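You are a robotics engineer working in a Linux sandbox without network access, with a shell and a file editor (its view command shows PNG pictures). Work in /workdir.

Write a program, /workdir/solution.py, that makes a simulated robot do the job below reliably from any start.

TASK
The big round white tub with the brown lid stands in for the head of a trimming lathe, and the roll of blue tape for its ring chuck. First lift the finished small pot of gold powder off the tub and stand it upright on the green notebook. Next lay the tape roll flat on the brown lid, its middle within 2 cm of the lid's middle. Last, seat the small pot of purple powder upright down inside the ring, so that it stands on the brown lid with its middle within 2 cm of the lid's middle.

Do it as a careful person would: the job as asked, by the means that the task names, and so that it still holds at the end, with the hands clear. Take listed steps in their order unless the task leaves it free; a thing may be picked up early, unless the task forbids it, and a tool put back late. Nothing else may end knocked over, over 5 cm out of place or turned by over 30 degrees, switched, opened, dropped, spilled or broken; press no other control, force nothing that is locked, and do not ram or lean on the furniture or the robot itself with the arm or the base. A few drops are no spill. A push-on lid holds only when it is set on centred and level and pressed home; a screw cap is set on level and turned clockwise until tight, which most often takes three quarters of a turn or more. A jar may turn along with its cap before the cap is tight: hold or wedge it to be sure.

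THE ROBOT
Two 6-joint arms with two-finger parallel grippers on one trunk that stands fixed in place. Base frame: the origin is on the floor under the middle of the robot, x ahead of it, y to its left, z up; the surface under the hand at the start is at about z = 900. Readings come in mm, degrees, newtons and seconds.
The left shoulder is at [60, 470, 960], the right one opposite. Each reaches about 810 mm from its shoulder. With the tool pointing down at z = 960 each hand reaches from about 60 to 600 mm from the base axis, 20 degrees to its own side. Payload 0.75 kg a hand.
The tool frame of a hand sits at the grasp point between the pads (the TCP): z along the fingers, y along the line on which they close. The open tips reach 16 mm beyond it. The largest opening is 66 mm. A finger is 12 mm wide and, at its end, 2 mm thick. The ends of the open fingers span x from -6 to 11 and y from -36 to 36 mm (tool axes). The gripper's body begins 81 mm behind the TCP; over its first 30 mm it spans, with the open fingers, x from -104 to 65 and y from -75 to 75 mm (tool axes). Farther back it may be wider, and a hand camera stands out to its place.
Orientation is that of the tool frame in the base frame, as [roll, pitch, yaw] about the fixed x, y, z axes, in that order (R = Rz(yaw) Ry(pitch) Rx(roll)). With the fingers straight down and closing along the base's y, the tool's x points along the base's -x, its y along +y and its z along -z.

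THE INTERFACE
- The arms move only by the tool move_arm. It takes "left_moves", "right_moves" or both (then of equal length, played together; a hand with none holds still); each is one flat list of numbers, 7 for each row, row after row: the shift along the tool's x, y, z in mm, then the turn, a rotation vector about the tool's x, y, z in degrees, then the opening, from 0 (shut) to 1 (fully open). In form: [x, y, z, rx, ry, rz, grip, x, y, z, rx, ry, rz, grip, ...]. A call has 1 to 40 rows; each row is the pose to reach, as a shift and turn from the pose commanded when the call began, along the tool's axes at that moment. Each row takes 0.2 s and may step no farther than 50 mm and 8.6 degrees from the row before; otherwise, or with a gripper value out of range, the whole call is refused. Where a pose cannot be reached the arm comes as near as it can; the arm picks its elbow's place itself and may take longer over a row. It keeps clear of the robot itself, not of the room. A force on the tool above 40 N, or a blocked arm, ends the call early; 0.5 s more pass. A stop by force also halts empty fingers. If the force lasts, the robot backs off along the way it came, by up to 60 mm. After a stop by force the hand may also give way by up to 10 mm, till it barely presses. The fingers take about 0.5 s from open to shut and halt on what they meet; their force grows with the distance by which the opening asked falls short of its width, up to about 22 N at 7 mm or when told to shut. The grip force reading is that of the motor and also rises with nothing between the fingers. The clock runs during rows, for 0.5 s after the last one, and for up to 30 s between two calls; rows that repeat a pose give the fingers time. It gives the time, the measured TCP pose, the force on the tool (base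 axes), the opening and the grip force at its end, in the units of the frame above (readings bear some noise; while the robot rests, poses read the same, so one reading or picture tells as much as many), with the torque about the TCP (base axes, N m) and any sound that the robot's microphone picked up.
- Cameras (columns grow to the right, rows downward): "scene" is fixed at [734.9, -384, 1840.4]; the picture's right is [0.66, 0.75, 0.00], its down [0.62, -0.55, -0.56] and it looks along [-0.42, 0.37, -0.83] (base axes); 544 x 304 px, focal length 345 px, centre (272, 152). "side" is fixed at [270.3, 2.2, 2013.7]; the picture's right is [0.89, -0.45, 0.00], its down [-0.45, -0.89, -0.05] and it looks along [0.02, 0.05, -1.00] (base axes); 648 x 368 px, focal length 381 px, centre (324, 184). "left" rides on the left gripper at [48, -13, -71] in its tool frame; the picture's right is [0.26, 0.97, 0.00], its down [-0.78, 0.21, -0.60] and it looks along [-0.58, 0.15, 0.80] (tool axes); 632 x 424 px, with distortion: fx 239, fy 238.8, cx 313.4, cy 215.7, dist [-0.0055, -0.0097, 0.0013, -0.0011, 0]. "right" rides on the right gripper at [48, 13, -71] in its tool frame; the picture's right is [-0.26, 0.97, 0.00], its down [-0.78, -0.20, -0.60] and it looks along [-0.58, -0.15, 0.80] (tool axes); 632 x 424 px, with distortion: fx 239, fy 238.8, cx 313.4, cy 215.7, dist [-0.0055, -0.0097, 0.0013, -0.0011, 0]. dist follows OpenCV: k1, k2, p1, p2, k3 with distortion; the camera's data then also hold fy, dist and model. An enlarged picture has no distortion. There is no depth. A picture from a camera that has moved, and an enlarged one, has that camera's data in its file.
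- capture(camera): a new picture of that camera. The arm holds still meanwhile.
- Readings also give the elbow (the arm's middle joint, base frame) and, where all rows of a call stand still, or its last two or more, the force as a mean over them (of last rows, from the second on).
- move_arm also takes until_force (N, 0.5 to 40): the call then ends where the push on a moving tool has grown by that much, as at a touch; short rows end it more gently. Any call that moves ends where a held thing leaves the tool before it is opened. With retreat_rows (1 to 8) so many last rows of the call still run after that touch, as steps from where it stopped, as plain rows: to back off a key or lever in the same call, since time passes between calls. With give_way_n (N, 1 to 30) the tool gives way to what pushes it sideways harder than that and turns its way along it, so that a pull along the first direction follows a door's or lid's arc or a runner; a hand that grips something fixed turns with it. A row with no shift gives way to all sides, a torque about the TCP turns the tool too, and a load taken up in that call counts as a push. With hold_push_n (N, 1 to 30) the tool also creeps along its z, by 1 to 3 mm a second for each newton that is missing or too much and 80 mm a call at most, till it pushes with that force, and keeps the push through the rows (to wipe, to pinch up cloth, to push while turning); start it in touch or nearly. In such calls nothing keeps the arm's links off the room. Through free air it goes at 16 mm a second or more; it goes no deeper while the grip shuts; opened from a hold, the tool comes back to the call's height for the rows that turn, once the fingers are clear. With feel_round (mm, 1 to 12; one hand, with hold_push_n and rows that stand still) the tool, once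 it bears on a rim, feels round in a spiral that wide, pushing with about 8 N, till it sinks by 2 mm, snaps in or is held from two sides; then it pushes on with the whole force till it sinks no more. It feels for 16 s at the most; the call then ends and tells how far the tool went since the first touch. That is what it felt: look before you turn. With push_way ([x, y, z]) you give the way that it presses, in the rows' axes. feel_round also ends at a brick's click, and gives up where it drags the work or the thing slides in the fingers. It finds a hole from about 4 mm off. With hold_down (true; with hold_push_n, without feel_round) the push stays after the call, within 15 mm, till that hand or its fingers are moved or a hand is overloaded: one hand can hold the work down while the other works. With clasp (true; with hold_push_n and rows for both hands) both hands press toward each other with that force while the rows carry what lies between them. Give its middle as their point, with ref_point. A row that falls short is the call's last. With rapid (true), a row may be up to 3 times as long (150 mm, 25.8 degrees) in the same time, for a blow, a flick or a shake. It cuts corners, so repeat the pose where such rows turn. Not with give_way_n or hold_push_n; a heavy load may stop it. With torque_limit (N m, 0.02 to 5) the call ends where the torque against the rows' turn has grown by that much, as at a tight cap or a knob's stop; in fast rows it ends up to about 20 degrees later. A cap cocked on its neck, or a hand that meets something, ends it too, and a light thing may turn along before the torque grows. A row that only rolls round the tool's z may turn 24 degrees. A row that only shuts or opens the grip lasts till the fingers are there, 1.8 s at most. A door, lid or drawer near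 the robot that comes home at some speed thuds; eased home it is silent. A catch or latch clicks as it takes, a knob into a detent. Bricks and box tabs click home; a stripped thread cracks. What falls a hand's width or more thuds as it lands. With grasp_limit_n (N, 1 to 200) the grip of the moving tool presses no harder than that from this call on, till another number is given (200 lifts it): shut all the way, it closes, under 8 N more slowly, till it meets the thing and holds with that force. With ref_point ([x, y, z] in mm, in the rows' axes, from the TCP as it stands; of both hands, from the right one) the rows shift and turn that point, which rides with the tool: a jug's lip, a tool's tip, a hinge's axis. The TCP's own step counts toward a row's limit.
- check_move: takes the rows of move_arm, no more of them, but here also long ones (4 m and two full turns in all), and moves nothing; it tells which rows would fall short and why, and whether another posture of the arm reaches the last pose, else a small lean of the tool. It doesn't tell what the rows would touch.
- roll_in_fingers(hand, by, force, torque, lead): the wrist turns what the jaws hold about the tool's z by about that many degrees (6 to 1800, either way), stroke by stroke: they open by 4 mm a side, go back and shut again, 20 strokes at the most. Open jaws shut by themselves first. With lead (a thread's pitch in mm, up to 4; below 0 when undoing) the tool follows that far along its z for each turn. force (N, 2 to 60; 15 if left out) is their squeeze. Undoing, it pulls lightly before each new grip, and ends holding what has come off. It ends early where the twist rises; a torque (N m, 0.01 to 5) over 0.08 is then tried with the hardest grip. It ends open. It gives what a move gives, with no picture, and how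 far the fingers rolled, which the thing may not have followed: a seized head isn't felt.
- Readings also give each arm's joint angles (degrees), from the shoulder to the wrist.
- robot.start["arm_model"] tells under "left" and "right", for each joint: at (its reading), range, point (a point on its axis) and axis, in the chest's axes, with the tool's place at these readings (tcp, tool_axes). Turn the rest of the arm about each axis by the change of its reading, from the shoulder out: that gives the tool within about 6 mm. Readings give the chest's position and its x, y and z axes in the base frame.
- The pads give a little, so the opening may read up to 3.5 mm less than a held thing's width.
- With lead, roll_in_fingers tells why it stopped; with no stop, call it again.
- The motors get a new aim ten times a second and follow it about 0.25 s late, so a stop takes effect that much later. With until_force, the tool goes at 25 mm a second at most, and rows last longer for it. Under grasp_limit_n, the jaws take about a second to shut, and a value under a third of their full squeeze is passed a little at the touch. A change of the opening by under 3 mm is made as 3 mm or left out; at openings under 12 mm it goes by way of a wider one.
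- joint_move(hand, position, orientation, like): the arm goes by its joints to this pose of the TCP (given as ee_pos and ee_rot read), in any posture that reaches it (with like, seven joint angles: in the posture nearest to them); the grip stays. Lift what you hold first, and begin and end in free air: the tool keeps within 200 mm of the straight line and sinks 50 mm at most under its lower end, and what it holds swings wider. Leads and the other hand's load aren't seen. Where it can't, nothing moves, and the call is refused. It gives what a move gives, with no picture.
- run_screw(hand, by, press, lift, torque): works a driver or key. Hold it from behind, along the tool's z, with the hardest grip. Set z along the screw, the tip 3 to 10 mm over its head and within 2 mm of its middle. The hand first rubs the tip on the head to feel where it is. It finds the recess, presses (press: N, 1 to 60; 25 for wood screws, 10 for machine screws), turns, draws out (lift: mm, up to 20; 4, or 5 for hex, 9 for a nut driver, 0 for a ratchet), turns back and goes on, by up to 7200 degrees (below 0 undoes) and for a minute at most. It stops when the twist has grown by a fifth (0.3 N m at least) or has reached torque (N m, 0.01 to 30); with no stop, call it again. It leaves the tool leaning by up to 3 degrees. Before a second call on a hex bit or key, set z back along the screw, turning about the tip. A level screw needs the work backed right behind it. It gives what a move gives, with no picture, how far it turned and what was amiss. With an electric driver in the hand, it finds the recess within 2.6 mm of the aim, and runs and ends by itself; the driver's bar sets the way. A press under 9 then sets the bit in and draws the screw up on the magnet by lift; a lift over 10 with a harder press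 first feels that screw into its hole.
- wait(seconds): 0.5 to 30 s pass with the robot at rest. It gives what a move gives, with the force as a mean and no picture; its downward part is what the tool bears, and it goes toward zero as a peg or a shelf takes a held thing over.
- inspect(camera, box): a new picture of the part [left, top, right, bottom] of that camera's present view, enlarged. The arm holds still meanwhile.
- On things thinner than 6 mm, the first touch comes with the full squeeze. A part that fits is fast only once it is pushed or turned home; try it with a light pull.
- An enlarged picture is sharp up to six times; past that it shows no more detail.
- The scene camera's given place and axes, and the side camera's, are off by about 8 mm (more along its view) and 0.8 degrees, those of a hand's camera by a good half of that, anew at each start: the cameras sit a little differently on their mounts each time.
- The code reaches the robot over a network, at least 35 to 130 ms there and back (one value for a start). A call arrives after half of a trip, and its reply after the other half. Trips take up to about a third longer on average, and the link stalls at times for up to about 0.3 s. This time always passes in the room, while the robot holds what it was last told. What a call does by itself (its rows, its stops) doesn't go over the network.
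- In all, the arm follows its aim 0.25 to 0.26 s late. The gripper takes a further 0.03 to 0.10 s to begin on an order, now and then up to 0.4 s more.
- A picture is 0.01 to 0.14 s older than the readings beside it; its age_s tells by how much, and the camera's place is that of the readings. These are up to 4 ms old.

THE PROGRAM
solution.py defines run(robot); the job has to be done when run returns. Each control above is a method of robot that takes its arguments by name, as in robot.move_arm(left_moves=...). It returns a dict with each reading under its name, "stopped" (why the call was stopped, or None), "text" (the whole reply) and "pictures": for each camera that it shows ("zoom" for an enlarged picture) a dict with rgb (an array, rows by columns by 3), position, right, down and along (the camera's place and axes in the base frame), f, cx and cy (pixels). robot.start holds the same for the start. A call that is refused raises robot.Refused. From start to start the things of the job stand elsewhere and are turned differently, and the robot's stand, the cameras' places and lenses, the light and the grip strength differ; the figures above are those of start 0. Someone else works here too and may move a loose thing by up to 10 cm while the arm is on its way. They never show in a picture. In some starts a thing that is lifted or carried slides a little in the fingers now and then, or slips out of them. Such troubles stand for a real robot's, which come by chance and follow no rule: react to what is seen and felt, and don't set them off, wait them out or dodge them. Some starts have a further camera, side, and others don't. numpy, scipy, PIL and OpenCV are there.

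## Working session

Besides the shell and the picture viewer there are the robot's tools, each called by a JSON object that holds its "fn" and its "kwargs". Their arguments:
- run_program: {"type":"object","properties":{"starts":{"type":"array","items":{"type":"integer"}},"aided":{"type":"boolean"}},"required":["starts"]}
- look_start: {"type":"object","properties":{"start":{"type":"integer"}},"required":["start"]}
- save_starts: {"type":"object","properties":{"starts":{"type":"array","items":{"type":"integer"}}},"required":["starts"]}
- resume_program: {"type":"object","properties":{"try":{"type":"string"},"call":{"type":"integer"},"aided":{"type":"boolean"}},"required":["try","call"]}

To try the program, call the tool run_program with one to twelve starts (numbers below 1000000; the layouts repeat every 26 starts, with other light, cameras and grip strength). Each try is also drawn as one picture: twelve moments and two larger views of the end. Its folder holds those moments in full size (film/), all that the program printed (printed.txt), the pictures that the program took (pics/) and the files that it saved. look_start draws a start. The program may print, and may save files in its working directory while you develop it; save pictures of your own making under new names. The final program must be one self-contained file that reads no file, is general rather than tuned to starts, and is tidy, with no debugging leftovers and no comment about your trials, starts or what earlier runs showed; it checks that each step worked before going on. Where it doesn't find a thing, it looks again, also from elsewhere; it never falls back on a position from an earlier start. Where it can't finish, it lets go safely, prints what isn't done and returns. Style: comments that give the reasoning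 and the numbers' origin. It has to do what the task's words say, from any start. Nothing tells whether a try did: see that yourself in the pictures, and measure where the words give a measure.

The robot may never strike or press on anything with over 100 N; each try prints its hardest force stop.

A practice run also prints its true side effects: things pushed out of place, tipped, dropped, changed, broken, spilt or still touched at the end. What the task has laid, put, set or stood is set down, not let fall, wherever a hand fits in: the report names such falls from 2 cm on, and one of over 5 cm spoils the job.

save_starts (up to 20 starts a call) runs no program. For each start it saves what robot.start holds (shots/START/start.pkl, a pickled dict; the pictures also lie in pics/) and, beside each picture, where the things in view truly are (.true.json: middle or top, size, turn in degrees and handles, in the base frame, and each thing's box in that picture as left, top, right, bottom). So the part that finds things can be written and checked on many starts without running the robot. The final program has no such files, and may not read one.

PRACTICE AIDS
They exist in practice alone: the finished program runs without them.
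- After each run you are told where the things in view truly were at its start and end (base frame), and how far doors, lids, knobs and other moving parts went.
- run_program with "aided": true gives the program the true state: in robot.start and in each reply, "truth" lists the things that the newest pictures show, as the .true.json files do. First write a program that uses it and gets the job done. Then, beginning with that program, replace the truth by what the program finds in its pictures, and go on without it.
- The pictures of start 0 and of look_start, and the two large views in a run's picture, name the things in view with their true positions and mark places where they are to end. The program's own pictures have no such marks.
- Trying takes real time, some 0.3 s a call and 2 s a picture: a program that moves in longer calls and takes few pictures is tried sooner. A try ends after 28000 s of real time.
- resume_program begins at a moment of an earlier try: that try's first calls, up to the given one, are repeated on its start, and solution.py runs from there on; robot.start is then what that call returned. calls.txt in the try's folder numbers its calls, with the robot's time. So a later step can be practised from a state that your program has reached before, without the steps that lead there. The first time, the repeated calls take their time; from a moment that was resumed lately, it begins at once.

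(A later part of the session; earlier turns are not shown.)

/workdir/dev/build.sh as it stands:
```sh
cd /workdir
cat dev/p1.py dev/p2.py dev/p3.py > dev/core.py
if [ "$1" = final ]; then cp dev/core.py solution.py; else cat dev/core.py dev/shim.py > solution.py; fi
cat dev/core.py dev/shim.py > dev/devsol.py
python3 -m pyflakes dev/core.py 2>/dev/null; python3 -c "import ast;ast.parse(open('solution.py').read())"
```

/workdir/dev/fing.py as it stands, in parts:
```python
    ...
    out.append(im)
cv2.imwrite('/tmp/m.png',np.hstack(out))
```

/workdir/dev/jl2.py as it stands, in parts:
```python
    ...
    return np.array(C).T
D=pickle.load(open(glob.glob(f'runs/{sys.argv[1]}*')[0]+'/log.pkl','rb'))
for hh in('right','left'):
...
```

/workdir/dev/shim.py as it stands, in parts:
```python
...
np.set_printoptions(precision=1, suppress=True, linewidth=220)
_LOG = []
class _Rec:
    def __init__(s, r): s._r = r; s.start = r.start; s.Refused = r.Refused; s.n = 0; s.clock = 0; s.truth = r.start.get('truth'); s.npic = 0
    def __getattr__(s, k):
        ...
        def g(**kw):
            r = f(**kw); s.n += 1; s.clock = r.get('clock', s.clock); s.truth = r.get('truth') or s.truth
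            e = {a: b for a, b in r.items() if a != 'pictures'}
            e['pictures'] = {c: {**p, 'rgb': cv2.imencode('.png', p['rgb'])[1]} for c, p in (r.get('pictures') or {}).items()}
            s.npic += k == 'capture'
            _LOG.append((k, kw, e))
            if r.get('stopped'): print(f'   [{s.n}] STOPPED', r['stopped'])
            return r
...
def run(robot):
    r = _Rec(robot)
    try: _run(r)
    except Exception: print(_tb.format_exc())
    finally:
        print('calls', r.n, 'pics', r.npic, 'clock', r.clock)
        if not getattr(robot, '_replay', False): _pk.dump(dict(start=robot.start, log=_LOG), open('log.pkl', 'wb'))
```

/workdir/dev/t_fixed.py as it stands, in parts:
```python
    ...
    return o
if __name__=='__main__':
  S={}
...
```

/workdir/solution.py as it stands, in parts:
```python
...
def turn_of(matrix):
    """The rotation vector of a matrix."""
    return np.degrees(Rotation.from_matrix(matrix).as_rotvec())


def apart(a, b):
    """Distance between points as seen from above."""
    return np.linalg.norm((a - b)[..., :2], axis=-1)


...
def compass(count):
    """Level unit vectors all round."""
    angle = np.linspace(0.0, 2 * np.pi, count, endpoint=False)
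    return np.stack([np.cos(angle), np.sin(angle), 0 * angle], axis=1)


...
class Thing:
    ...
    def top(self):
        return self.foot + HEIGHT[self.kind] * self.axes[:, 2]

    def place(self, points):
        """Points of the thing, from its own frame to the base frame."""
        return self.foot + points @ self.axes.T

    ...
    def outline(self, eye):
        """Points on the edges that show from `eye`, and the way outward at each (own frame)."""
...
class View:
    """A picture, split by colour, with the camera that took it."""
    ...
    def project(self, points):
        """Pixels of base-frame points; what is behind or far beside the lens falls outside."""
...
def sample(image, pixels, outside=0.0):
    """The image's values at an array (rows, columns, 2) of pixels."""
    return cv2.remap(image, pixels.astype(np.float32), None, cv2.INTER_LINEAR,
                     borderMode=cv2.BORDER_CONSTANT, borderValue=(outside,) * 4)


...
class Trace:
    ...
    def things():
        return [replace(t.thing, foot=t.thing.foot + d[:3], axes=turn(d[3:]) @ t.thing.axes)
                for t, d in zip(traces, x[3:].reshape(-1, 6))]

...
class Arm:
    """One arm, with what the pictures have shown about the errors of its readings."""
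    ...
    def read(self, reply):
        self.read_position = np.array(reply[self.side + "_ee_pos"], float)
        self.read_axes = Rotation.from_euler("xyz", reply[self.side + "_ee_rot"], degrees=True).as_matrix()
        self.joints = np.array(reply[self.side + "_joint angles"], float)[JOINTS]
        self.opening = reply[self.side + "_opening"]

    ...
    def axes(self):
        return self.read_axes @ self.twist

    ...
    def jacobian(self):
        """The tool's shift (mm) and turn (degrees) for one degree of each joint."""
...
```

{"fn": "run_program", "kwargs": {"starts": [0,1,2], "aided": true}}

```text
start 0: the program ran to its end; ended at 219 s after 150 calls; force stops 0; side effects: none; picture: runs/005_start0/film.png
truly, at the start (base frame, mm): small mica jar middle [460.0, 50.0, 1030.0], turned -90.0 degrees; notebook middle [378.0, -197.0, 906.0], turned 14.0 degrees; masking tape middle [377.0, 348.0, 912.0], turned -137.0 degrees; shea butter tub middle [460.0, 50.0, 955.0], turned -90.0 degrees; small mica jar middle [350.0, 170.0, 920.0], turned 90.0 degrees; jar lid middle [350.0, 170.0, 937.0], turned 90.0 degrees; jar lid middle [460.0, 50.0, 1047.0], turned -90.0 degrees; teaspoon middle [480.0, -620.0, 907.0], turned -15.0 degrees; silicone spatula middle [438.0, -730.0, 904.0], turned -6.0 degrees; tare key middle [662.0, -449.0, 935.0], slid to -0.0 (shut 0.0, open 2.0); blue piping bag middle [663.0, 117.0, 914.0]
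truly, at the end (base frame, mm): small mica jar middle [380.0, -195.0, 933.0], turned -101.0 degrees; notebook middle [378.0, -197.0, 906.0], turned 14.0 degrees; masking tape middle [459.0, 47.0, 1022.0], turned -162.0 degrees; shea butter tub middle [460.0, 50.0, 955.0], turned -90.0 degrees; small mica jar middle [461.0, 46.0, 1030.0], turned 91.0 degrees; jar lid middle [380.0, -195.0, 950.0], turned -101.0 degrees; teaspoon middle [480.0, -620.0, 907.0], turned -15.0 degrees; silicone spatula middle [438.0, -730.0, 904.0], turned -6.0 degrees; tare key middle [662.0, -449.0, 935.0], slid to -0.0 (shut 0.0, open 2.0); jar lid middle [461.0, 46.0, 1047.0], turned 91.0 degrees
truly, parts that move: tare key slides from 0 (shut) to 2 (open) mm: -0 at the start, -0 to -0 on the way, -0 at the end; yellow clip bar turns from 0 (shut) to 60 (open) degrees: 52 at the start, 52 to 52 on the way, 52 at the end; top left unit drawer slides from 0 (shut) to 475 (open) mm: 0 at the start, 0 to 0 on the way, 0 at the end; second left unit drawer slides from 0 (shut) to 475 (open) mm: 0 at the start, 0 to 0 on the way, 0 at the end; left bench cupboard door turns from 0 (shut) to 108 (open) degrees: 0 at the start, 0 to 0 on the way, 0 at the end
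.7 sd[0.3 0.5 2. ] book(16,31) gold(4,87) purple(-2,14)
[109|p26] 162s look l [319.9 192.5 980.4] tw[2.5 2.4 1.8] rise 8.3 sd[0.6 0.8 1.2] purple(0,14)
[112|p27] 166s look l [348.4 185.6 939.6] tw[2.5 2.2 1.8] rise 9.7 sd[0.8 0.9 0.5] purple(1,13)
   [116] grip 0 -> 46.8 at [348.8 180.9 938.9]
[120|p28] 177s look l [ 426.   131.5 1123.4] tw[4.2 3.2 2.9] rise 17.8 sd[0.2 0.4 1.6] tub(9,11) book(16,6) gold(11,3) purple*(-1,9,10;t1) load[-19.5   0.6  32.2] tilt 2.2 w46.8
Setback: the tape roll doesn't show where it was.
[122|p29] 180s look l [ 269.8  268.  1166.5] tw[3.  3.1 2.1] rise 11.6 sd[0.2 0.4 2. ] tub(4,8) book(12,8) ring(5,6) gold(10,7) purple*(-6,5,2;t2) load[-20.7   0.9  32.6] tilt 1.4 w46.8
[124|p30] 183s look l [ 439.4  131.7 1121.8] tw[4.3 3.1 2.9] rise 18.7 sd[0.2 0.4 1.5] tub(9,8) book(15,5) gold(10,2) purple*(-1,9,9;t1) load[-19.7   0.2  33.2] tilt 1.5 w46.8
Setback: the tape roll doesn't show where it was.
[126|p31] 187s look l [ 265.8  266.9 1168.4] tw[3.2 3.2 2.3] rise 12.9 sd[0.2 0.5 2.1] tub(5,8) book(13,10) ring(6,6) gold(8,17) purple*(-6,5,1;t2) load[-21.2   1.   33. ] tilt 1.3 w46.8
[128|p32] 191s look l [ 437.3  129.5 1114.5] tw[3.7 3.1 2.6] rise 12.8 sd[0.2 0.3 1.2] tub(5,11) book(14,6) ring(6,4) gold(9,4) purple*(-2,7,2;t1) load[-20.2   1.4  33.5] tilt 0.6 w46.8
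[130|p33] 193s look l [ 465.1   53.1 1082.6] tw[2.8 2.9 2. ] rise 4.9 sd[0.3 0.4 0.2] tub(-1,8) book(9,8) ring(0,8) gold(6,7) purple*(-2,8,-3;t1) load[-19.1   0.8  32.2] tilt 1.1 w46.8
[133|p34] 196s look l [ 459.5   58.6 1089.4] tw[2.7 3.  2. ] rise 4.9 sd[0.2 0.3 0.2] tub(-0,8) book(9,7) ring(0,8) gold(6,6) purple*(-1,8,-3;t2) load[-18.9   1.1  32.2] tilt 0.2 w46.8
   [140] go l [ 458.9   56.6 1053.4] n=7 err[-0.8 -1.9 -2.5] rot[-0.3 -0.1  0.3] q[  50.3   26.9   59.1  -12.7   68.5 -148.3]
[141|p35] 205s look l [ 457.9   55.9 1050.2] tw[2.6 2.8 1.9] rise 4.5 sd[0.1 0.2 0.1] book(10,7) ring(-0,9) gold(6,7) purple*(-1,9,-3;t2) load[-18.9   1.1  32.2] tilt 0.2 w46.8
   [143] grip 63 -> 62.6 at [ 459.2   54.8 1043.7]
[146|p36] 212s look l [ 406.8   71.1 1143.7] tw[2.8 2.7 2.1] rise 5.0 sd[0.2 0.4 0.6] tub(-0,10) book(7,13) ring(-0,10) gold(5,13) purple(-2,10)
[147|p37] 212s look l [ 406.8   71.2 1144.5] tw[2.8 2.7 2. ] rise 5.2 sd[0.1 0.3 0.5] tub(-1,9) book(6,13) ring(-0,10) gold(4,12) purple(-2,9)
[148|p38] 212s look l [ 406.9   71.2 1145. ] tw[2.8 2.6 2. ] rise 5.2 sd[0.1 0.3 0.5] tub(-1,10) book(6,13) ring(-0,10) gold(5,12) purple(-2,9)
Done.
calls 150 pics 38 clock 219.2

start 1: the program ran to its end; ended at 187 s after 126 calls; force stops 0; side effects: none; picture: runs/005_start1/film.png
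truly, at the start (base frame, mm): small mica jar middle [410.0, 0.0, 1030.0], turned -90.0 degrees; notebook middle [406.0, -226.0, 906.0], turned -167.0 degrees; masking tape middle [420.0, 295.0, 912.0], turned -6.0 degrees; shea butter tub middle [410.0, 0.0, 955.0], turned -90.0 degrees; small mica jar middle [300.0, 120.0, 920.0], turned 90.0 degrees; jar lid middle [410.0, 0.0, 1047.0], turned -90.0 degrees; jar lid middle [300.0, 120.0, 937.0], turned 90.0 degrees; blue piping bag middle [613.0, 67.0, 914.0]
truly, at the end (base frame, mm): small mica jar middle [403.0, -225.0, 933.0], turned -106.0 degrees; notebook middle [406.0, -226.0, 906.0], turned -167.0 degrees; masking tape middle [411.0, 2.0, 1022.0], turned -40.0 degrees; shea butter tub middle [410.0, 0.0, 955.0], turned -90.0 degrees; small mica jar middle [412.0, 2.0, 1030.0], turned 93.0 degrees; jar lid middle [403.0, -225.0, 950.0], turned -106.0 degrees; teaspoon middle [430.0, -670.0, 907.0], turned -15.0 degrees; tare key middle [612.0, -499.0, 935.0], slid to -0.0 (shut 0.0, open 2.0); star nozzle middle [619.0, -310.0, 909.0], turned -163.0 degrees; silicone spatula middle [388.0, -780.0, 904.0], turned -6.0 degrees; lifting ribbon middle [690.0, 324.0, 924.0], its own corners [[717.0, 280.0, 979.0], [750.0, 307.0, 979.0], [626.0, 379.0, 900.0], [608.0, 341.0, 900.0]], 74% lying open
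truly, parts that move: tare key slides from 0 (shut) to 2 (open) mm: -0 at the start, -0 to -0 on the way, -0 at the end; top left unit drawer slides from 0 (shut) to 475 (open) mm: 0 at the start, 0 to 0 on the way, 0 at the end
(-3,1) book(-12,5) ring*(-3,1,1;t1) gold(-10,2) purple(-1,-47) load[-10.6  45.1  15.5] tilt 0.1 w17.6
   [86] grip 44 -> 44.6 at [ 428.5   43.  1030.8]
[89|p18] 135s look l [ 376.9   64.7 1130.9] tw[-2.   0.6 -1.6] rise 2.2 sd[0.1 0.4 0.5] tub(-3,-1) book(-10,-2) ring(-3,-1) gold(-8,-1) purple(1,0)
[90|p19] 135s look l [ 376.5   64.5 1131.2] tw[-1.9  0.8 -1.5] rise 2.1 sd[0.1 0.3 0.4] tub(-2,-1) book(-9,-2) ring(-2,-1) gold(-7,-1) purple(2,0)
   plan purple: left [-1.5  0.  39. ] lean 32.0 swing 25.0
[93|p20] 140s look l [ 253.   149.9 1044.8] tw[-1.9  0.8 -1.6] rise 3.9 sd[0.8 0.7 2.3] book(-14,6) purple(-1,-0)
[95|p21] 142s look l [276.8 133.3 986.4] tw[-2.   0.8 -1.6] rise 8.1 sd[1.  0.9 1.5] purple(0,-1)
[99|p22] 147s look l [296.8 118.4 937.4] tw[-2.   0.8 -1.6] rise 7.7 sd[1.1 1.  0.4] purple(-1,1)
   [102] grip 0 -> 47.2 at [296.6 120.4 938.2]
[106|p23] 158s look l [ 386.2   76.7 1122.1] tw[-3.   1.2 -2.3] rise 14.6 sd[0.8 1.2 2.7] tub(1,-5) gold(-8,-32) purple*(-2,-2,7;t1) load[-17.9   1.7  34. ] tilt 1.3 w47.2
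Setback: the tape roll doesn't show where it was.
[108|p24] 162s look l [ 270.2  267.9 1167.4] tw[-1.3 -0.2 -1.1] rise 8.0 sd[0.3 0.4 2.1] tub(-6,-2) book(-18,13) ring(-6,-3) gold(-30,58) purple*(-2,0,2;t1) load[-18.1   1.7  33. ] tilt 2.5 w47.2
[110|p25] 165s look l [ 386.    81.6 1109.8] tw[-1.4 -0.1 -1.2] rise 4.6 sd[0.2 0.4 0.6] tub(-10,9) book(-14,10) ring(-4,1) gold(-10,7) purple*(-1,-2,-4;t1) load[-17.5   1.9  34.3] tilt 0.1 w47.2
[112|p26] 168s look l [ 404.9    1.6 1090.5] tw[-1.7  0.2 -1.4] rise 3.6 sd[0.2 0.4 0.2] tub(-2,1) book(-11,4) ring(-2,2) gold(-9,2) purple*(-2,-0,-5;t1) load[-17.3   1.4  34. ] tilt 0.5 w47.2
   [116] go l [ 407.     4.3 1054. ] n=4 err[-0.9 -1.8 -0.3] rot[0.4 0.3 0.1] q[  59.4   27.4   58.7  -19.    67.5 -146.8]
[117|p27] 173s look l [ 405.4    1.8 1053.1] tw[-1.8  0.5 -1.5] rise 3.1 sd[0.2 0.3 0.1] book(-10,2) ring(-1,1) gold(-8,2) purple*(-2,0,-4;t1) load[-17.4   1.   32.5] tilt 0.4 w47.2
   [119] grip 63 -> 63.0 at [ 409.     6.  1043.6]
[122|p28] 179s look l [ 359.9   31.2 1146.5] tw[-1.6 -0.  -1.3] rise 4.3 sd[0.1 0.4 0.6] tub(-3,1) book(-12,6) ring(-2,0) gold(-8,6) purple(-4,1)
[123|p29] 179s look l [ 359.8   31.2 1147.1] tw[-1.6 -0.1 -1.3] rise 4.4 sd[0.1 0.3 0.5] tub(-3,1) book(-12,6) ring(-3,1) gold(-8,6) purple(-4,1)
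[124|p30] 179s look l [ 359.6   31.3 1147.8] tw[-1.6 -0.1 -1.3] rise 4.2 sd[0.1 0.3 0.5] tub(-3,1) book(-13,6) ring(-3,1) gold(-8,7) purple(-4,1)
Done.
calls 126 pics 30 clock 187.4

start 2: the program ran to its end; ended at 55 s after 22 calls; force stops 0; side effects: none; picture: runs/005_start2/film.png
truly, at the start (base frame, mm): small mica jar middle [410.0, 50.0, 1030.0], turned -90.0 degrees; notebook middle [367.0, -210.0, 906.0], turned 75.0 degrees; masking tape middle [386.0, 344.0, 912.0], turned -177.0 degrees; shea butter tub middle [410.0, 50.0, 955.0], turned -90.0 degrees; small mica jar middle [300.0, 170.0, 920.0], turned 90.0 degrees; jar lid middle [410.0, 50.0, 1047.0], turned -90.0 degrees; jar lid middle [300.0, 170.0, 937.0], turned 90.0 degrees; blue piping bag middle [613.0, 117.0, 914.0]; leaf nozzle middle [669.0, 267.0, 910.0], turned 67.0 degrees
truly, at the end (base frame, mm): small mica jar middle [410.0, 50.0, 1030.0], turned -90.0 degrees; notebook middle [367.0, -210.0, 906.0], turned 75.0 degrees; masking tape middle [386.0, 344.0, 912.0], turned -177.0 degrees; shea butter tub middle [410.0, 50.0, 955.0], turned -90.0 degrees; small mica jar middle [300.0, 170.0, 920.0], turned 90.0 degrees; teaspoon middle [430.0, -620.0, 907.0], turned -15.0 degrees; jar lid middle [300.0, 170.0, 937.0], turned 90.0 degrees; tare key middle [612.0, -449.0, 935.0], slid to -0.0 (shut 0.0, open 2.0); silicone spatula middle [387.0, -730.0, 904.0], turned -6.0 degrees; jar lid middle [410.0, 50.0, 1047.0], turned -90.0 degrees; star nozzle middle [619.0, -260.0, 909.0], turned -163.0 degrees; lifting ribbon middle [690.0, 374.0, 924.0], its own corners [[717.0, 329.0, 979.0], [751.0, 356.0, 979.0], [626.0, 429.0, 900.0], [608.0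, 390.0, 900.0]], 74% lying open; spare soap raspberry middle [588.0, 714.0, 910.0], turned -50.0 degrees; soap raspberry middle [718.0, 313.0, 984.0], turned -51.0 degrees
truly, parts that move: tare key slides from 0 (shut) to 2 (open) mm: -0 at the start, -0 to -0 on the way, -0 at the end; yellow clip bar turns from 0 (shut) to 60 (open) degrees: 52 at the start, 52 to 52 on the way, 52 at the end
   lens left [-2.5  2.2  4. ]
   lens right [ 1.   5.8 -5. ]
[10|p3] 28s look l [ 266.9  272.  1173.5] tw[ 3.6 -2.3  2.9] rise -1.3 sd[0.1 0.3 1.2] tub(-6,-6) book(-3,-2) ring(-11,-4) gold(-10,-0) purple(-6,-6)
   plan gold: right [-1.5  0.  39. ] lean 44.0 swing 25.0
[13|p4] 38s look r [ 352.5   19.  1155.4] tw[-3.3  1.3 -3.2] rise 5.6 sd[0.2 0.7 1.2] tub(-2,-8) book(-12,-3) ring(9,-5) gold(-3,-9)
   [18] go r [ 375.5   22.8 1085. ] n=5 err[ 0.5 -1.7  1.2] rot[-0.2 -0.2  0.2] q[  63.4   20.3   68.4  -22.9   54.  -138.1]
[19|p5] 45s look r [ 374.1   20.9 1084.3] tw[-3.5  1.6 -3.4] rise 4.2 sd[0.1 0.4 0.5] tub(-0,-9) ring(15,-6) gold(-26,110)
Setback: the gold pot isn't where it was.
Setback: no hand has room to move the gold pot.
Setback: no hand has room to move the gold pot.
Setback: no hand has room to move the gold pot.
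Setback: no hand has room to move the gold pot.
Setback: no hand has room to move the gold pot.
Setback: no hand has room to move the gold pot.
Setback: no hand has room to move the gold pot.
Setback: no hand has room to move the gold pot.
Setback: no hand has room to move the gold pot.
Setback: no hand has room to move the gold pot.
Setback: no hand has room to move the gold pot.
Setback: no hand has room to move the gold pot.
Setback: no hand has room to move the gold pot.
Setback: no hand has room to move the gold pot.
Setback: no hand has room to move the gold pot.
Not done: stand the gold pot on the notebook; lay the tape roll in the middle of the lid; seat the purple pot in the ring.
calls 22 pics 5 clock 55.0
```

```bash
cd /workdir; python3 - <<'E'
s=open('dev/shim.py').read()
s=s.replace("_LOG = []\n","""_LOG = []; _TXT = []
import builtins as _bi
def print(*a):
    t = ' '.join(str(x) for x in a); _TXT.append(t)
    if _VERBOSE or not t.startswith(('[', '   ')) or 'STOPPED' in t: _bi.print(t[:300] if 'Traceback' not in t else t)
_VERBOSE = False
""",1)
s=s.replace("_pk.dump(dict(start=robot.start, log=_LOG), open('log.pkl', 'wb'))","_pk.dump(dict(start=robot.start, log=_LOG), open('log.pkl', 'wb')); open('trace.txt', 'w').write('\\n'.join(_TXT) + '\\n')")
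open('dev/shim.py','w').write(s)
E
sh dev/build.sh
cat > dev/replay.py <<'E'
"""replay.py RUN [pics...]: feed a run's recorded replies to the current code (call kinds must match); overlays to /tmp/m.png"""
import sys,pickle,glob,cv2,numpy as np,importlib.util
def load(run):
    d=glob.glob(f'/workdir/runs/{run}*')[0]; D=pickle.load(open(d+'/log.pkl','rb'))
    for k,kw,e in D['log']:
        for p in e['pictures'].values(): p['rgb']=cv2.imdecode(p['rgb'],1)
    return d,D
def module(path):
    sp=importlib.util.spec_from_file_location('S',path); S=importlib.util.module_from_spec(sp); sys.modules['S']=S; sp.loader.exec_module(S); return S
class End(BaseException): pass
class Rob:
    _replay=True
    class Refused(Exception): pass
    def __init__(s,D): s.start=D['start']; s.L=D['log']; s.i=0
    def __getattr__(s,k):
        def f(**kw):
            if s.i>=len(s.L) or s.L[s.i][0]!=k: raise End()
            s.i+=1; return s.L[s.i-1][2]
        return f
def overlay(S,job,arm,seen,rgb):
    im=rgb[:,:,::-1].copy(); v=S.View({**job.robot.start['pictures'][arm.side]}); v.eye=arm.position+arm.axes@arm.lens; v.axes=arm.axes@arm.mount_axes
    for t in list(job.things.values())+([arm.carried] if arm.load else []):
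        for u in v.project(t.place(t.outline(v.eye)[0]))[::2]:
            if abs(u).max()<2000: cv2.circle(im,(int(u[0]*16),int(u[1]*16)),12,(0,255,255) if t.name in seen else (0,0,255),-1,cv2.LINE_AA,4)
    return im
def montage(ims,n=3,sc=1.0,out='/tmp/m.png'):
    ims=[cv2.resize(i,None,fx=sc,fy=sc,interpolation=cv2.INTER_AREA) for i in ims]
    h=max(i.shape[0] for i in ims);w=max(i.shape[1] for i in ims)
    M=np.zeros((h*((len(ims)+n-1)//n),w*n,3),np.uint8)
    for k,im in enumerate(ims): M[k//n*h:k//n*h+im.shape[0],k%n*w:k%n*w+im.shape[1]]=im
    cv2.imwrite(out,M)
if __name__=='__main__':
    ims=[]
    for arg in sys.argv[1:]:
        run,ps=arg.split(':'); ps=eval('['+ps+']'); d,D=load(run); S=module(d+'/solution.py'); r=Rob(D); S.print=lambda *a:None
        def hook(job,arm,seen):
            if job.robot.npic in ps:
                im=overlay(S,job,arm,seen,r.L[r.i-1][2]['pictures'][arm.side]['rgb']); cv2.putText(im,f'{run} p{job.robot.npic}',(3,16),0,0.6,(0,0,255),2); ims.append(im)
            if job.robot.npic>=max(ps): raise End()
        S._HOOK=hook
        try: S.run(r)
        except End: pass
    montage(ims,3 if len(ims)<=9 else 4,1.0 if len(ims)<=9 else 0.75)
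E
cut -c1-230 runs/005_start0/printed.txt | head -42; python3 dev/replay.py 005_start0:25,28,32 005_start1:16,17,23,24 005_start2:4,5
```

```text
   lens left [-1.   2.2  7.8]
   lens right [-6.  -5.8 10.8]
[10|p3] 26s look l [ 265.6  274.8 1183.9] tw[2.1 2.8 1.7] rise 10.4 sd[0.1 0.4 1.5] tub(3,11) book(10,9) ring(-5,10) gold(-5,19) purple(-3,10)
   plan gold: right [-1.5  0.  39. ] lean 53.0 swing 25.0
[13|p4] 36s look r [ 409.1   42.7 1155. ] tw[-2.8  0.9 -3.6] rise 3.8 sd[0.3 0.7 1.1] tub(-4,-0) book(-4,4) ring(-3,2) gold(-6,-0) purple(3,-18)
   [17] go r [ 417.6   30.2 1079.1] n=4 err[-1.4 -0.6  1. ] rot[0.  0.2 0.1] q[  62.1   23.1   69.6  -35.4   44.9 -127.7]
[18|p5] 42s look r [ 415.5   31.3 1079.2] tw[-2.9  1.  -3.9] rise 2.9 sd[0.1 0.3 0.5] tub(-4,-3) book(-7,3) ring(3,0) gold(-3,-1)
   [22] go r [ 420.6   29.8 1079.1] n=4 err[-1.8  1.1  1.7] rot[-0.1  0.1  0.1] q[  61.9   23.6   68.5  -34.5   45.3 -128.2]
   [29] go r [ 456.    48.3 1049. ] n=7 err[-1.2  0.5  0.4] rot[-0.3  0.3  0. ] q[  59.2   31.6   61.5  -33.1   42.8 -130.3]
[30|p6] 56s look r [ 454.    50.3 1048.4] tw[-3.   1.1 -4. ] rise 1.8 sd[0.1 0.3 0.2] tub(-3,-3) ring(5,0) gold(-4,-2)
   [34] go r [ 454.5   47.4 1049. ] n=4 err[-1.3  0.3 -0.8] rot[0.2 0.  0.1] q[  59.3   31.5   61.4  -32.6   43.4 -130.9]
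   [35] grip 0 -> 49.0 at [ 452.7   47.6 1048.1]
[39|p7] 70s look r [ 332.  -264.6  996.9] tw[-2.6  1.4 -3.5] rise 5.3 sd[0.4 0.4 1. ] book(-2,-4) gold*(-6,-2,-3;t1) load[-30.9  -1.2  29.2] tilt 0.7 w49.0
[42|p8] 74s look r [ 371.1 -199.8  975.3] tw[-2.6  1.9 -3.5] rise 6.1 sd[0.3 0.3 0.2] book(-4,-5) gold*(-4,-4,-3;t1) load[-31.1  -0.9  29.1] tilt 0.5 w49.0
   [47] go r [ 369.5 -203.9  973.3] n=5 err[ 0.7 -0.8  0.4] rot[-0.1 -0.3  0. ] q[ 52.6  -6.9 132.  -72.4  26.8 -81.1]
[48|p9] 81s look r [ 369.7 -202.7  973.5] tw[-2.6  2.  -3.5] rise 5.5 sd[0.3 0.3 0.2] book(-4,-4) gold*(-5,-4,-4;t1) load[-31.1  -0.9  29.8] tilt 0.1 w49.0
   [52] go r [ 369.5 -203.9  961.7] n=4 err[-1.6  1.6 -0.7] rot[ 0.1 -0.2 -0.4] q[ 53.1  -5.3 132.9 -76.8  26.  -75.9]
[53|p10] 86s look r [ 367.4 -200.4  961.3] tw[-2.6  2.  -3.5] rise 5.7 sd[0.2 0.3 0.2] book(-4,-5) gold*(-4,-5,-5;t1) load[-31.1  -0.7  30.1] tilt 0.1 w49.0
   [55] grip 65 -> 65.2 at [ 372.1 -205.7  954.9]
[58|p11] 93s look r [ 318.  -217.6 1053.3] tw[-2.7  2.1 -3.6] rise 6.0 sd[0.1 0.2 0.6] tub(2,-7) book(-5,-3) ring(13,-1) gold(-9,-4) purple(-5,-76)
[59|p12] 93s look r [ 317.7 -217.2 1054. ] tw[-2.7  2.2 -3.6] rise 6.1 sd[0.1 0.2 0.5] tub(1,-8) book(-5,-3) ring(12,-2) gold(-9,-4) purple(-5,-75)
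   plan ring: left [-2. 47. 20.] lean 32.0 swing 25.0
[63|p13] 101s look l [ 321.5  381.3 1017.3] tw[2.3 2.7 1.7] rise 7.7 sd[0.6 0.6 0.9] ring(-4,9)
[65|p14] 103s look l [336.2 396.4 962.5] tw[2.2 2.5 1.7] rise 6.7 sd[0.4 0.4 0.6] ring(-2,10)
[68|p15] 106s look l [362.  405.  916.7] tw[2.2 2.2 1.7] rise 5.6 sd[0.2 0.2 0.3] ring(0,10)
   [71] grip 0 -> 18.7 at [365.  405.7 920.6]
[74|p16] 116s look l [ 392.4    5.3 1073.9] tw[2.2 2.6 1.7] rise 6.6 sd[0.6 0.8 1.3] tub(-2,12) ring*(2,9,8;t5) load[-7.8 46.2 18. ] tilt 4.9 w18.0
   [80] go l [ 469.5  106.4 1048.8] n=6 err[1.  1.7 0.5] rot[ 0.3 -0.  -0.2] q[  45.4   22.4   66.   -11.8   69.  -147.9]
[81|p17] 125s look l [ 470.3  109.4 1049.3] tw[2.1 2.5 1.7] rise 7.0 sd[0.9 1.  3.2] ring*(-1,8,4;t1) gold(5,-3) load[-7.7 46.3 18.1] tilt 0.5 w18.0
Setback: the tub doesn't show where it was.
[83|p18] 130s look l [ 269.7  265.1 1173. ] tw[2.3 2.9 1.8] rise 7.1 sd[0.5 0.5 4. ] tub(1,10) book(8,9) ring*(-2,6,8;t5) gold(5,8) load[-7.6 46.2 17.8] tilt 5.2 w18.0
[85|p19] 134s look l [ 393.6   17.7 1072.4] tw[2.1 2.7 1.7] rise 6.0 sd[0.8 0.9 1.4] tub(-2,11) ring*(0,9,4;t2) load[-7.  46.3 18.3] tilt 1.5 w17.6
[88|p20] 137s look l [ 467.2  105.5 1047. ] tw[2.6 2.9 1.9] rise 4.5 sd[0.5 0.7 1.2] tub(-0,8) book(14,-10) ring*(-1,8,1;t1) gold(21,50) load[-7.  46.3 18.5] tilt 0.4 w17.6
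[92|p21] 142s look l [ 472.8  104.1 1049.4] tw[2.6 2.9 1.9] rise 4.4 sd[0.6 0.7 1.1] tub(-0,8) book(14,-11) ring*(-0,8,1;t0) load[-6.9 46.3 18.5] tilt 0.2 w17.6
   [96] go l [ 470.9  102.3 1037.3] n=4 err[ 2.3  0.5 -0.1] rot[0.1 0.2 0.1] q[  45.2   24.9   63.3  -10.7   70.8 -149. ]
[97|p22] 147s look l [ 473.1  103.8 1037.2] tw[2.7 2.8 2. ] rise 4.5 sd[0.5 0.6 0.7] tub(-0,8) book(13,-4) ring*(-0,8,2;t1) gold(25,64) load[-6.9 46.3 18.5] tilt 0.1 w17.6
   [99] grip 44 -> 43.6 at [ 470.1   98.7 1031.2]
[102|p23] 154s look l [ 411.4  110.  1130.9] tw[3.  2.2 2.1] rise 5.5 sd[0.1 0.3 0.5] tub(-2,10) book(4,18) ring(-2,10) gold(0,14) purple(-3,9)
[103|p24] 154s look l [ 411.4  110.  1131.3] tw[3.  2.1 2.1] rise 5.5 sd[0.1 0.2 0.4] tub(-2,10) book(4,18) ring(-2,10) gold(0,13) purple(-3,9)
   plan purple: left [-1.5  0.  39. ] lean 32.0 swing 25.0
[106|p25] 158s look l [ 294.   197.6 1043. ] tw[2.5 2.4 1.8] rise 7.7 sd[0.3 0.5 2. ] book(16,31) gold(4,87) purple(-2,14)
[109|p26] 162s look l [319.9 192.5 980.4] tw[2.5 2.4 1.8] rise 8.3 sd[0.6 0.8 1.2] purple(0,14)
```

View /tmp/m.png

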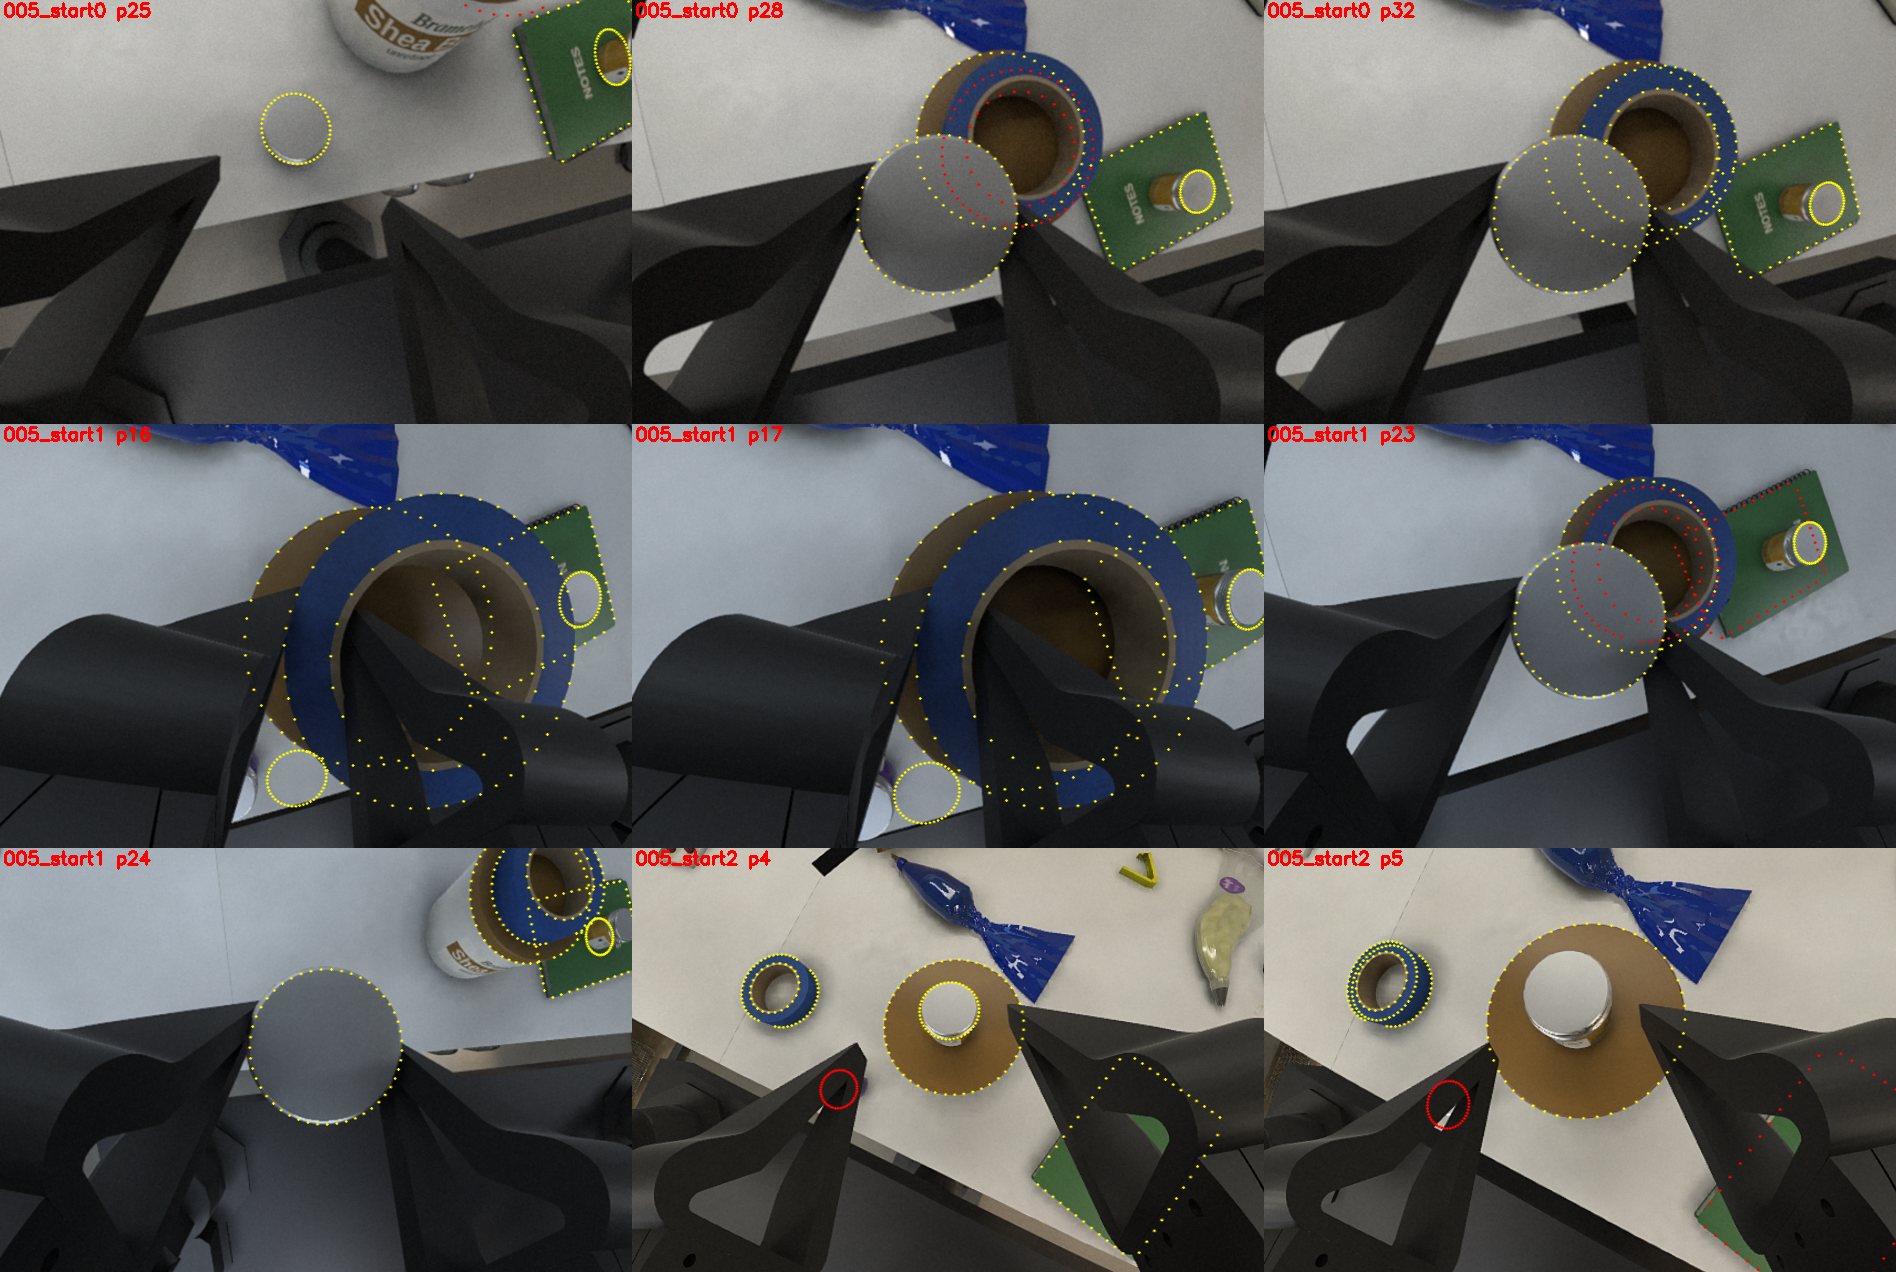

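```bash
cd /workdir; cat > dev/rim.py <<'E'
import sys;sys.path.insert(0,'dev')
from replay import *
out=[]
for arg in sys.argv[1:]:
    run,ps=arg.split(':'); ps=eval('['+ps+']'); d,D=load(run); S=module(d+'/solution.py'); r=Rob(D); S.print=lambda *a:None
    def hook(job,arm,seen):
        if job.robot.npic in ps:
            v=S.View(r.L[r.i-1][2]['pictures'][arm.side]); v.eye=arm.position+arm.axes@arm.lens; v.axes=arm.axes@arm.mount_axes
            t=job.things['gold' if 'gold' in seen and arm.side=='right' else 'purple']
            U=S.compass(240); rr=np.arange(18,32,0.1)
            P=t.top+rr[:,None,None]*U[None]
            im=np.clip(S.sample(v.rgb,v.project(P))*200,0,255).astype(np.uint8)[:,:,::-1]
            im=cv2.resize(im,(480,280))
            for x in (22,24,25,26,28): cv2.line(im,(0,int((x-18)*20)),(12,int((x-18)*20)),(0,0,255)); cv2.putText(im,str(x),(14,int((x-18)*20)+4),0,.35,(0,0,255))
            cv2.putText(im,f'{run} p{job.robot.npic} d{v.eye[2]-t.top[2]:.0f} off{S.apart(v.eye,t.top):.0f}',(60,14),0,.5,(0,0,255)); out.append(im)
        if job.robot.npic>=max(ps): raise End()
    S._HOOK=hook
    try: S.run(r)
    except End: pass
montage(out,4)
E
python3 dev/rim.py 005_start0:4,5,6,11,26,27,36 005_start1:4,5,6,22,28
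```

```text
(no output)
```

View /tmp/m.png

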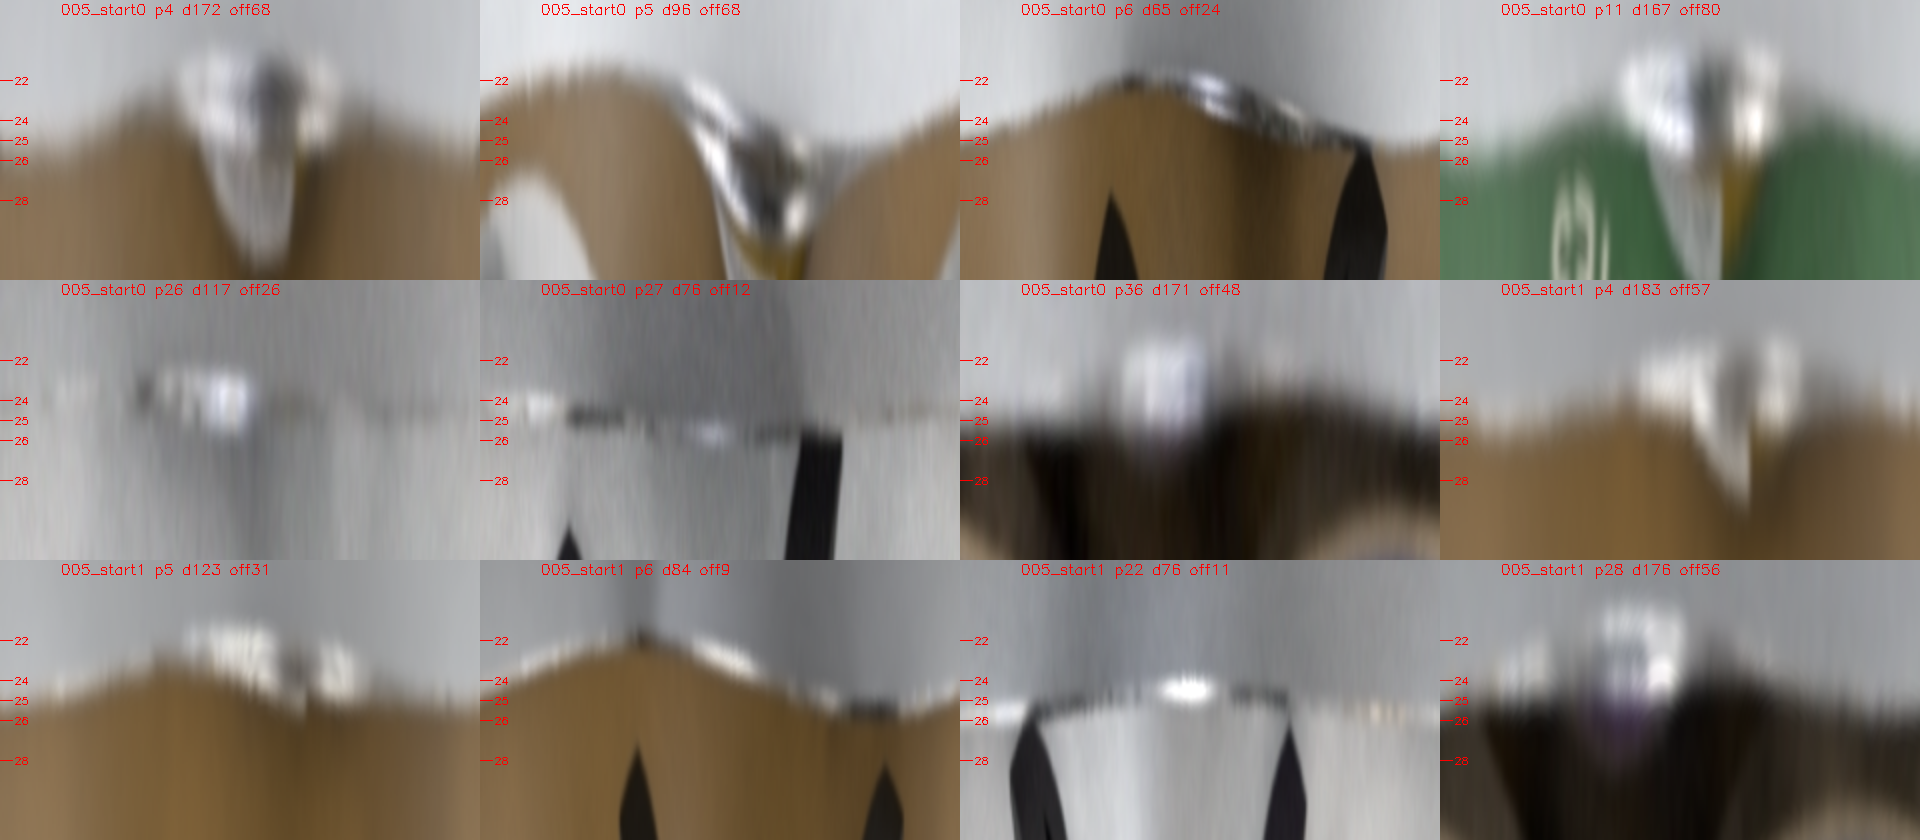

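```bash
cd /workdir; cat > dev/settle.py <<'E'
import sys;sys.path.insert(0,'dev')
from replay import *
np.set_printoptions(precision=2,suppress=True,linewidth=200,sign=' ',floatmode='fixed')
d,D=load(sys.argv[1]); S=module(d+'/solution.py'); r=Rob(D); S.print=lambda *a:None
a,b=int(sys.argv[2]),int(sys.argv[3])
st=S.Arm.step
def step(s,p,R,**kw):
    J=s.jacobian(); f=lambda:np.linalg.solve(J,np.r_[p-s.position,S.turn_of(R@s.axes.T)])
    n0=f(); s0=s.sense.copy(); e0=np.linalg.norm(p-s.position); o=st(s,p,R,**kw); J=s.jacobian()
    if a<=r.i<=b: print(r.i,f'{e0:5.1f}->{np.linalg.norm(p-s.position):4.1f}','sense',''.join('-0+'[int(x)+1] for x in s0),'need',n0,'left',f())
    if r.i>b: raise End()
    return o
S.Arm.step=step
try: S.run(r)
except End: pass
E
python3 dev/settle.py 005_start0 14 54;  python3 dev/settle.py 005_start0 134 141
```

```text
14  77.4->15.1 sense ++---- need [ -2.6  -9.5  30.4  -1.1 -20.2  13.1] left [ 0.2 -0.5 -1.2 -0.1  0.1 -0.1]
15  15.1-> 4.1 sense --+--+ need [ 0.2 -0.5 -1.2 -0.1  0.1 -0.1] left [-0.3 -0.2 -0.0 -0.0  0.2  0.2]
16   4.1-> 3.0 sense +----- need [-0.3 -0.2 -0.0 -0.0  0.2  0.2] left [ 0.3 -0.1  0.1 -0.2 -0.0 -0.0]
17   3.0-> 1.9 sense ---+++ need [ 0.3 -0.1  0.1 -0.2 -0.0 -0.0] left [-0.2  0.3 -0.4  0.5 -0.0 -0.4]
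19   5.3-> 5.3 sense +-+-++ need [-0.7  0.3 -0.7  1.1  0.1 -0.9] left [ 0.3  0.6 -0.6  0.2  0.1 -0.0]
20   5.3-> 7.9 sense -+-++- need [ 0.3  0.6 -0.6  0.2  0.1 -0.0] left [-0.2  0.7  0.1 -0.6  0.0  0.4]
21   7.9-> 4.8 sense ++-++- need [-0.2  0.7  0.1 -0.6  0.0  0.4] left [ 0.3  0.2  0.1  0.2  0.0 -0.1]
22   4.8-> 2.7 sense -++-++ need [ 0.3  0.2  0.1  0.2  0.0 -0.1] left [-0.3  0.0  0.1  0.3 -0.2 -0.4]
23  51.9-> 3.3 sense ++++++ need [-3.0  7.6 -6.1  1.7 -2.9 -2.5] left [ 0.0 -0.7  1.0  0.1 -0.2  0.2]
24   3.3->10.0 sense -+-+-- need [ 0.0 -0.7  1.0  0.1 -0.2  0.2] left [ 0.1 -0.7 -0.2 -0.7  0.2  0.3]
25  10.0-> 5.7 sense --++-+ need [ 0.1 -0.7 -0.2 -0.7  0.2  0.3] left [-0.2 -0.4 -0.1  0.2 -0.3 -0.0]
26   5.7-> 2.6 sense +---++ need [-0.2 -0.4 -0.1  0.2 -0.3 -0.0] left [ 0.2  0.2 -0.3  0.1  0.7 -0.1]
27   2.6-> 2.8 sense ---+-+ need [ 0.2  0.2 -0.3  0.1  0.7 -0.1] left [-0.2  0.4 -0.4  0.1 -0.1 -0.2]
28   2.8-> 7.2 sense ++-++- need [-0.2  0.4 -0.4  0.1 -0.1 -0.2] left [ 0.4  0.3  0.6 -0.7 -0.2  1.1]
29   7.2-> 1.3 sense -+-+-- need [ 0.4  0.3  0.6 -0.7 -0.2  1.1] left [-0.2  0.2 -0.6  0.7  0.5 -0.8]
31   3.0-> 8.2 sense +++--+ need [-0.3 -0.4  0.3  0.6  0.2 -0.8] left [ 0.2 -0.2 -0.8  0.2  0.0 -0.3]
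32   8.2-> 2.8 sense --+++- need [ 0.2 -0.2 -0.8  0.2  0.0 -0.3] left [-0.2 -0.1  0.3 -0.3 -0.4  0.5]
33   2.8-> 4.6 sense +--++- need [-0.2 -0.1  0.3 -0.3 -0.4  0.5] left [ 0.2 -0.1  0.7 -0.2  0.2  0.3]
34   4.6-> 1.6 sense -----+ need [ 0.2 -0.1  0.7 -0.2  0.2  0.3] left [-0.2 -0.0 -0.1  0.3 -0.2 -0.2]
36  25.9-> 2.1 sense +-+-++ need [-0.0 -0.3 -4.4  2.7  4.0 -3.7] left [-0.0 -0.1 -0.1 -0.6  0.1  0.5]
37 338.2-> 5.0 sense +--++- need [ -3.5 -83.6 141.0 -32.8 -46.3  47.9] left [ 1.2  0.6 -0.6  0.1  1.4 -0.4]
38  85.0-> 2.4 sense --+--+ need [  1.2   3.8  13.5 -14.2 -12.0  17.5] left [-0.3  0.1  0.2  0.3 -0.3 -0.3]
40  76.7-> 3.9 sense +++--+ need [  4.0  19.4  -9.3 -19.3  -0.2  24.0] left [ 0.7  0.2 -0.2 -0.4  0.5  1.1]
41   3.9-> 1.8 sense ++--++ need [ 0.7  0.2 -0.2 -0.4  0.5  1.1] left [-0.0  0.0  0.3 -0.4 -0.0  0.4]
43   4.8-> 3.2 sense ++--++ need [-0.4 -0.5  0.7  0.7 -0.3 -0.7] left [ 0.1 -0.3 -0.0 -0.6 -0.2  0.4]
44   3.2-> 4.1 sense --++-- need [ 0.1 -0.3 -0.0 -0.6 -0.2  0.4] left [ 0.2 -0.3 -0.4  0.6  0.3 -0.6]
45   4.1-> 3.4 sense --+--+ need [ 0.2 -0.3 -0.4  0.6  0.3 -0.6] left [-0.6 -0.0 -0.1 -0.0 -0.4 -0.1]
46   3.4-> 2.6 sense +--++- need [-0.6 -0.0 -0.1 -0.0 -0.4 -0.1] left [ 0.1  0.1  0.1  0.6 -0.3 -0.6]
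47   2.6-> 1.2 sense -----+ need [ 0.1  0.1  0.1  0.6 -0.3 -0.6] left [ 0.4  0.2  0.1 -0.9  0.4  1.0]
49  11.8-> 5.5 sense -+-+-- need [-0.2  1.3  1.3 -4.6 -0.9  5.2] left [ 0.2  0.9 -0.1 -0.2  0.0  0.5]
50   5.5-> 3.5 sense -++--+ need [ 0.2  0.9 -0.1 -0.2  0.0  0.5] left [-0.4 -0.1 -0.1  0.4  0.2 -0.5]
51   3.5-> 3.8 sense +++--+ need [-0.4 -0.1 -0.1  0.4  0.2 -0.5] left [ 0.4 -0.1 -0.1  0.5 -0.3 -0.2]
52   3.8-> 2.4 sense ---++- need [ 0.4 -0.1 -0.1  0.5 -0.3 -0.2] left [-0.3 -0.0 -0.0 -0.3  0.1  0.3]
54   8.4-> 3.6 sense +--+-- need [-0.6  0.8  0.8 -3.1 -0.6  3.3] left [ 0.6  0.1  0.0  0.7  0.3 -0.5]
134  36.1-> 3.5 sense --+-+- need [ 0.2 -1.7  9.8 -0.7 -7.8  1.9] left [-0.4  0.4 -0.6  0.5  1.1 -0.5]
135   3.5-> 3.4 sense +-+--+ need [-0.4  0.4 -0.6  0.5  1.1 -0.5] left [ 0.3  0.3  0.1 -0.6 -0.2  0.4]
136   3.4-> 9.3 sense -+-++- need [ 0.3  0.3  0.1 -0.6 -0.2  0.4] left [-0.4  0.3  1.0  0.4 -0.5 -0.2]
137   9.3-> 3.7 sense ++--++ need [-0.4  0.3  1.0  0.4 -0.5 -0.2] left [ 0.4  0.1  0.2 -0.5  0.4  0.2]
138   3.7-> 4.0 sense -+++-- need [ 0.4  0.1  0.2 -0.5  0.4  0.2] left [-0.5 -0.3  0.2  0.5 -0.5 -0.4]
139   4.0-> 4.2 sense +++-++ need [-0.5 -0.3  0.2  0.5 -0.5 -0.4] left [ 0.4 -0.4  0.2 -0.2 -0.1  0.3]
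140   4.2-> 3.3 sense --++-- need [ 0.4 -0.4  0.2 -0.2 -0.1  0.3] left [-0.2 -0.4  0.2  0.1 -0.0  0.1]
```

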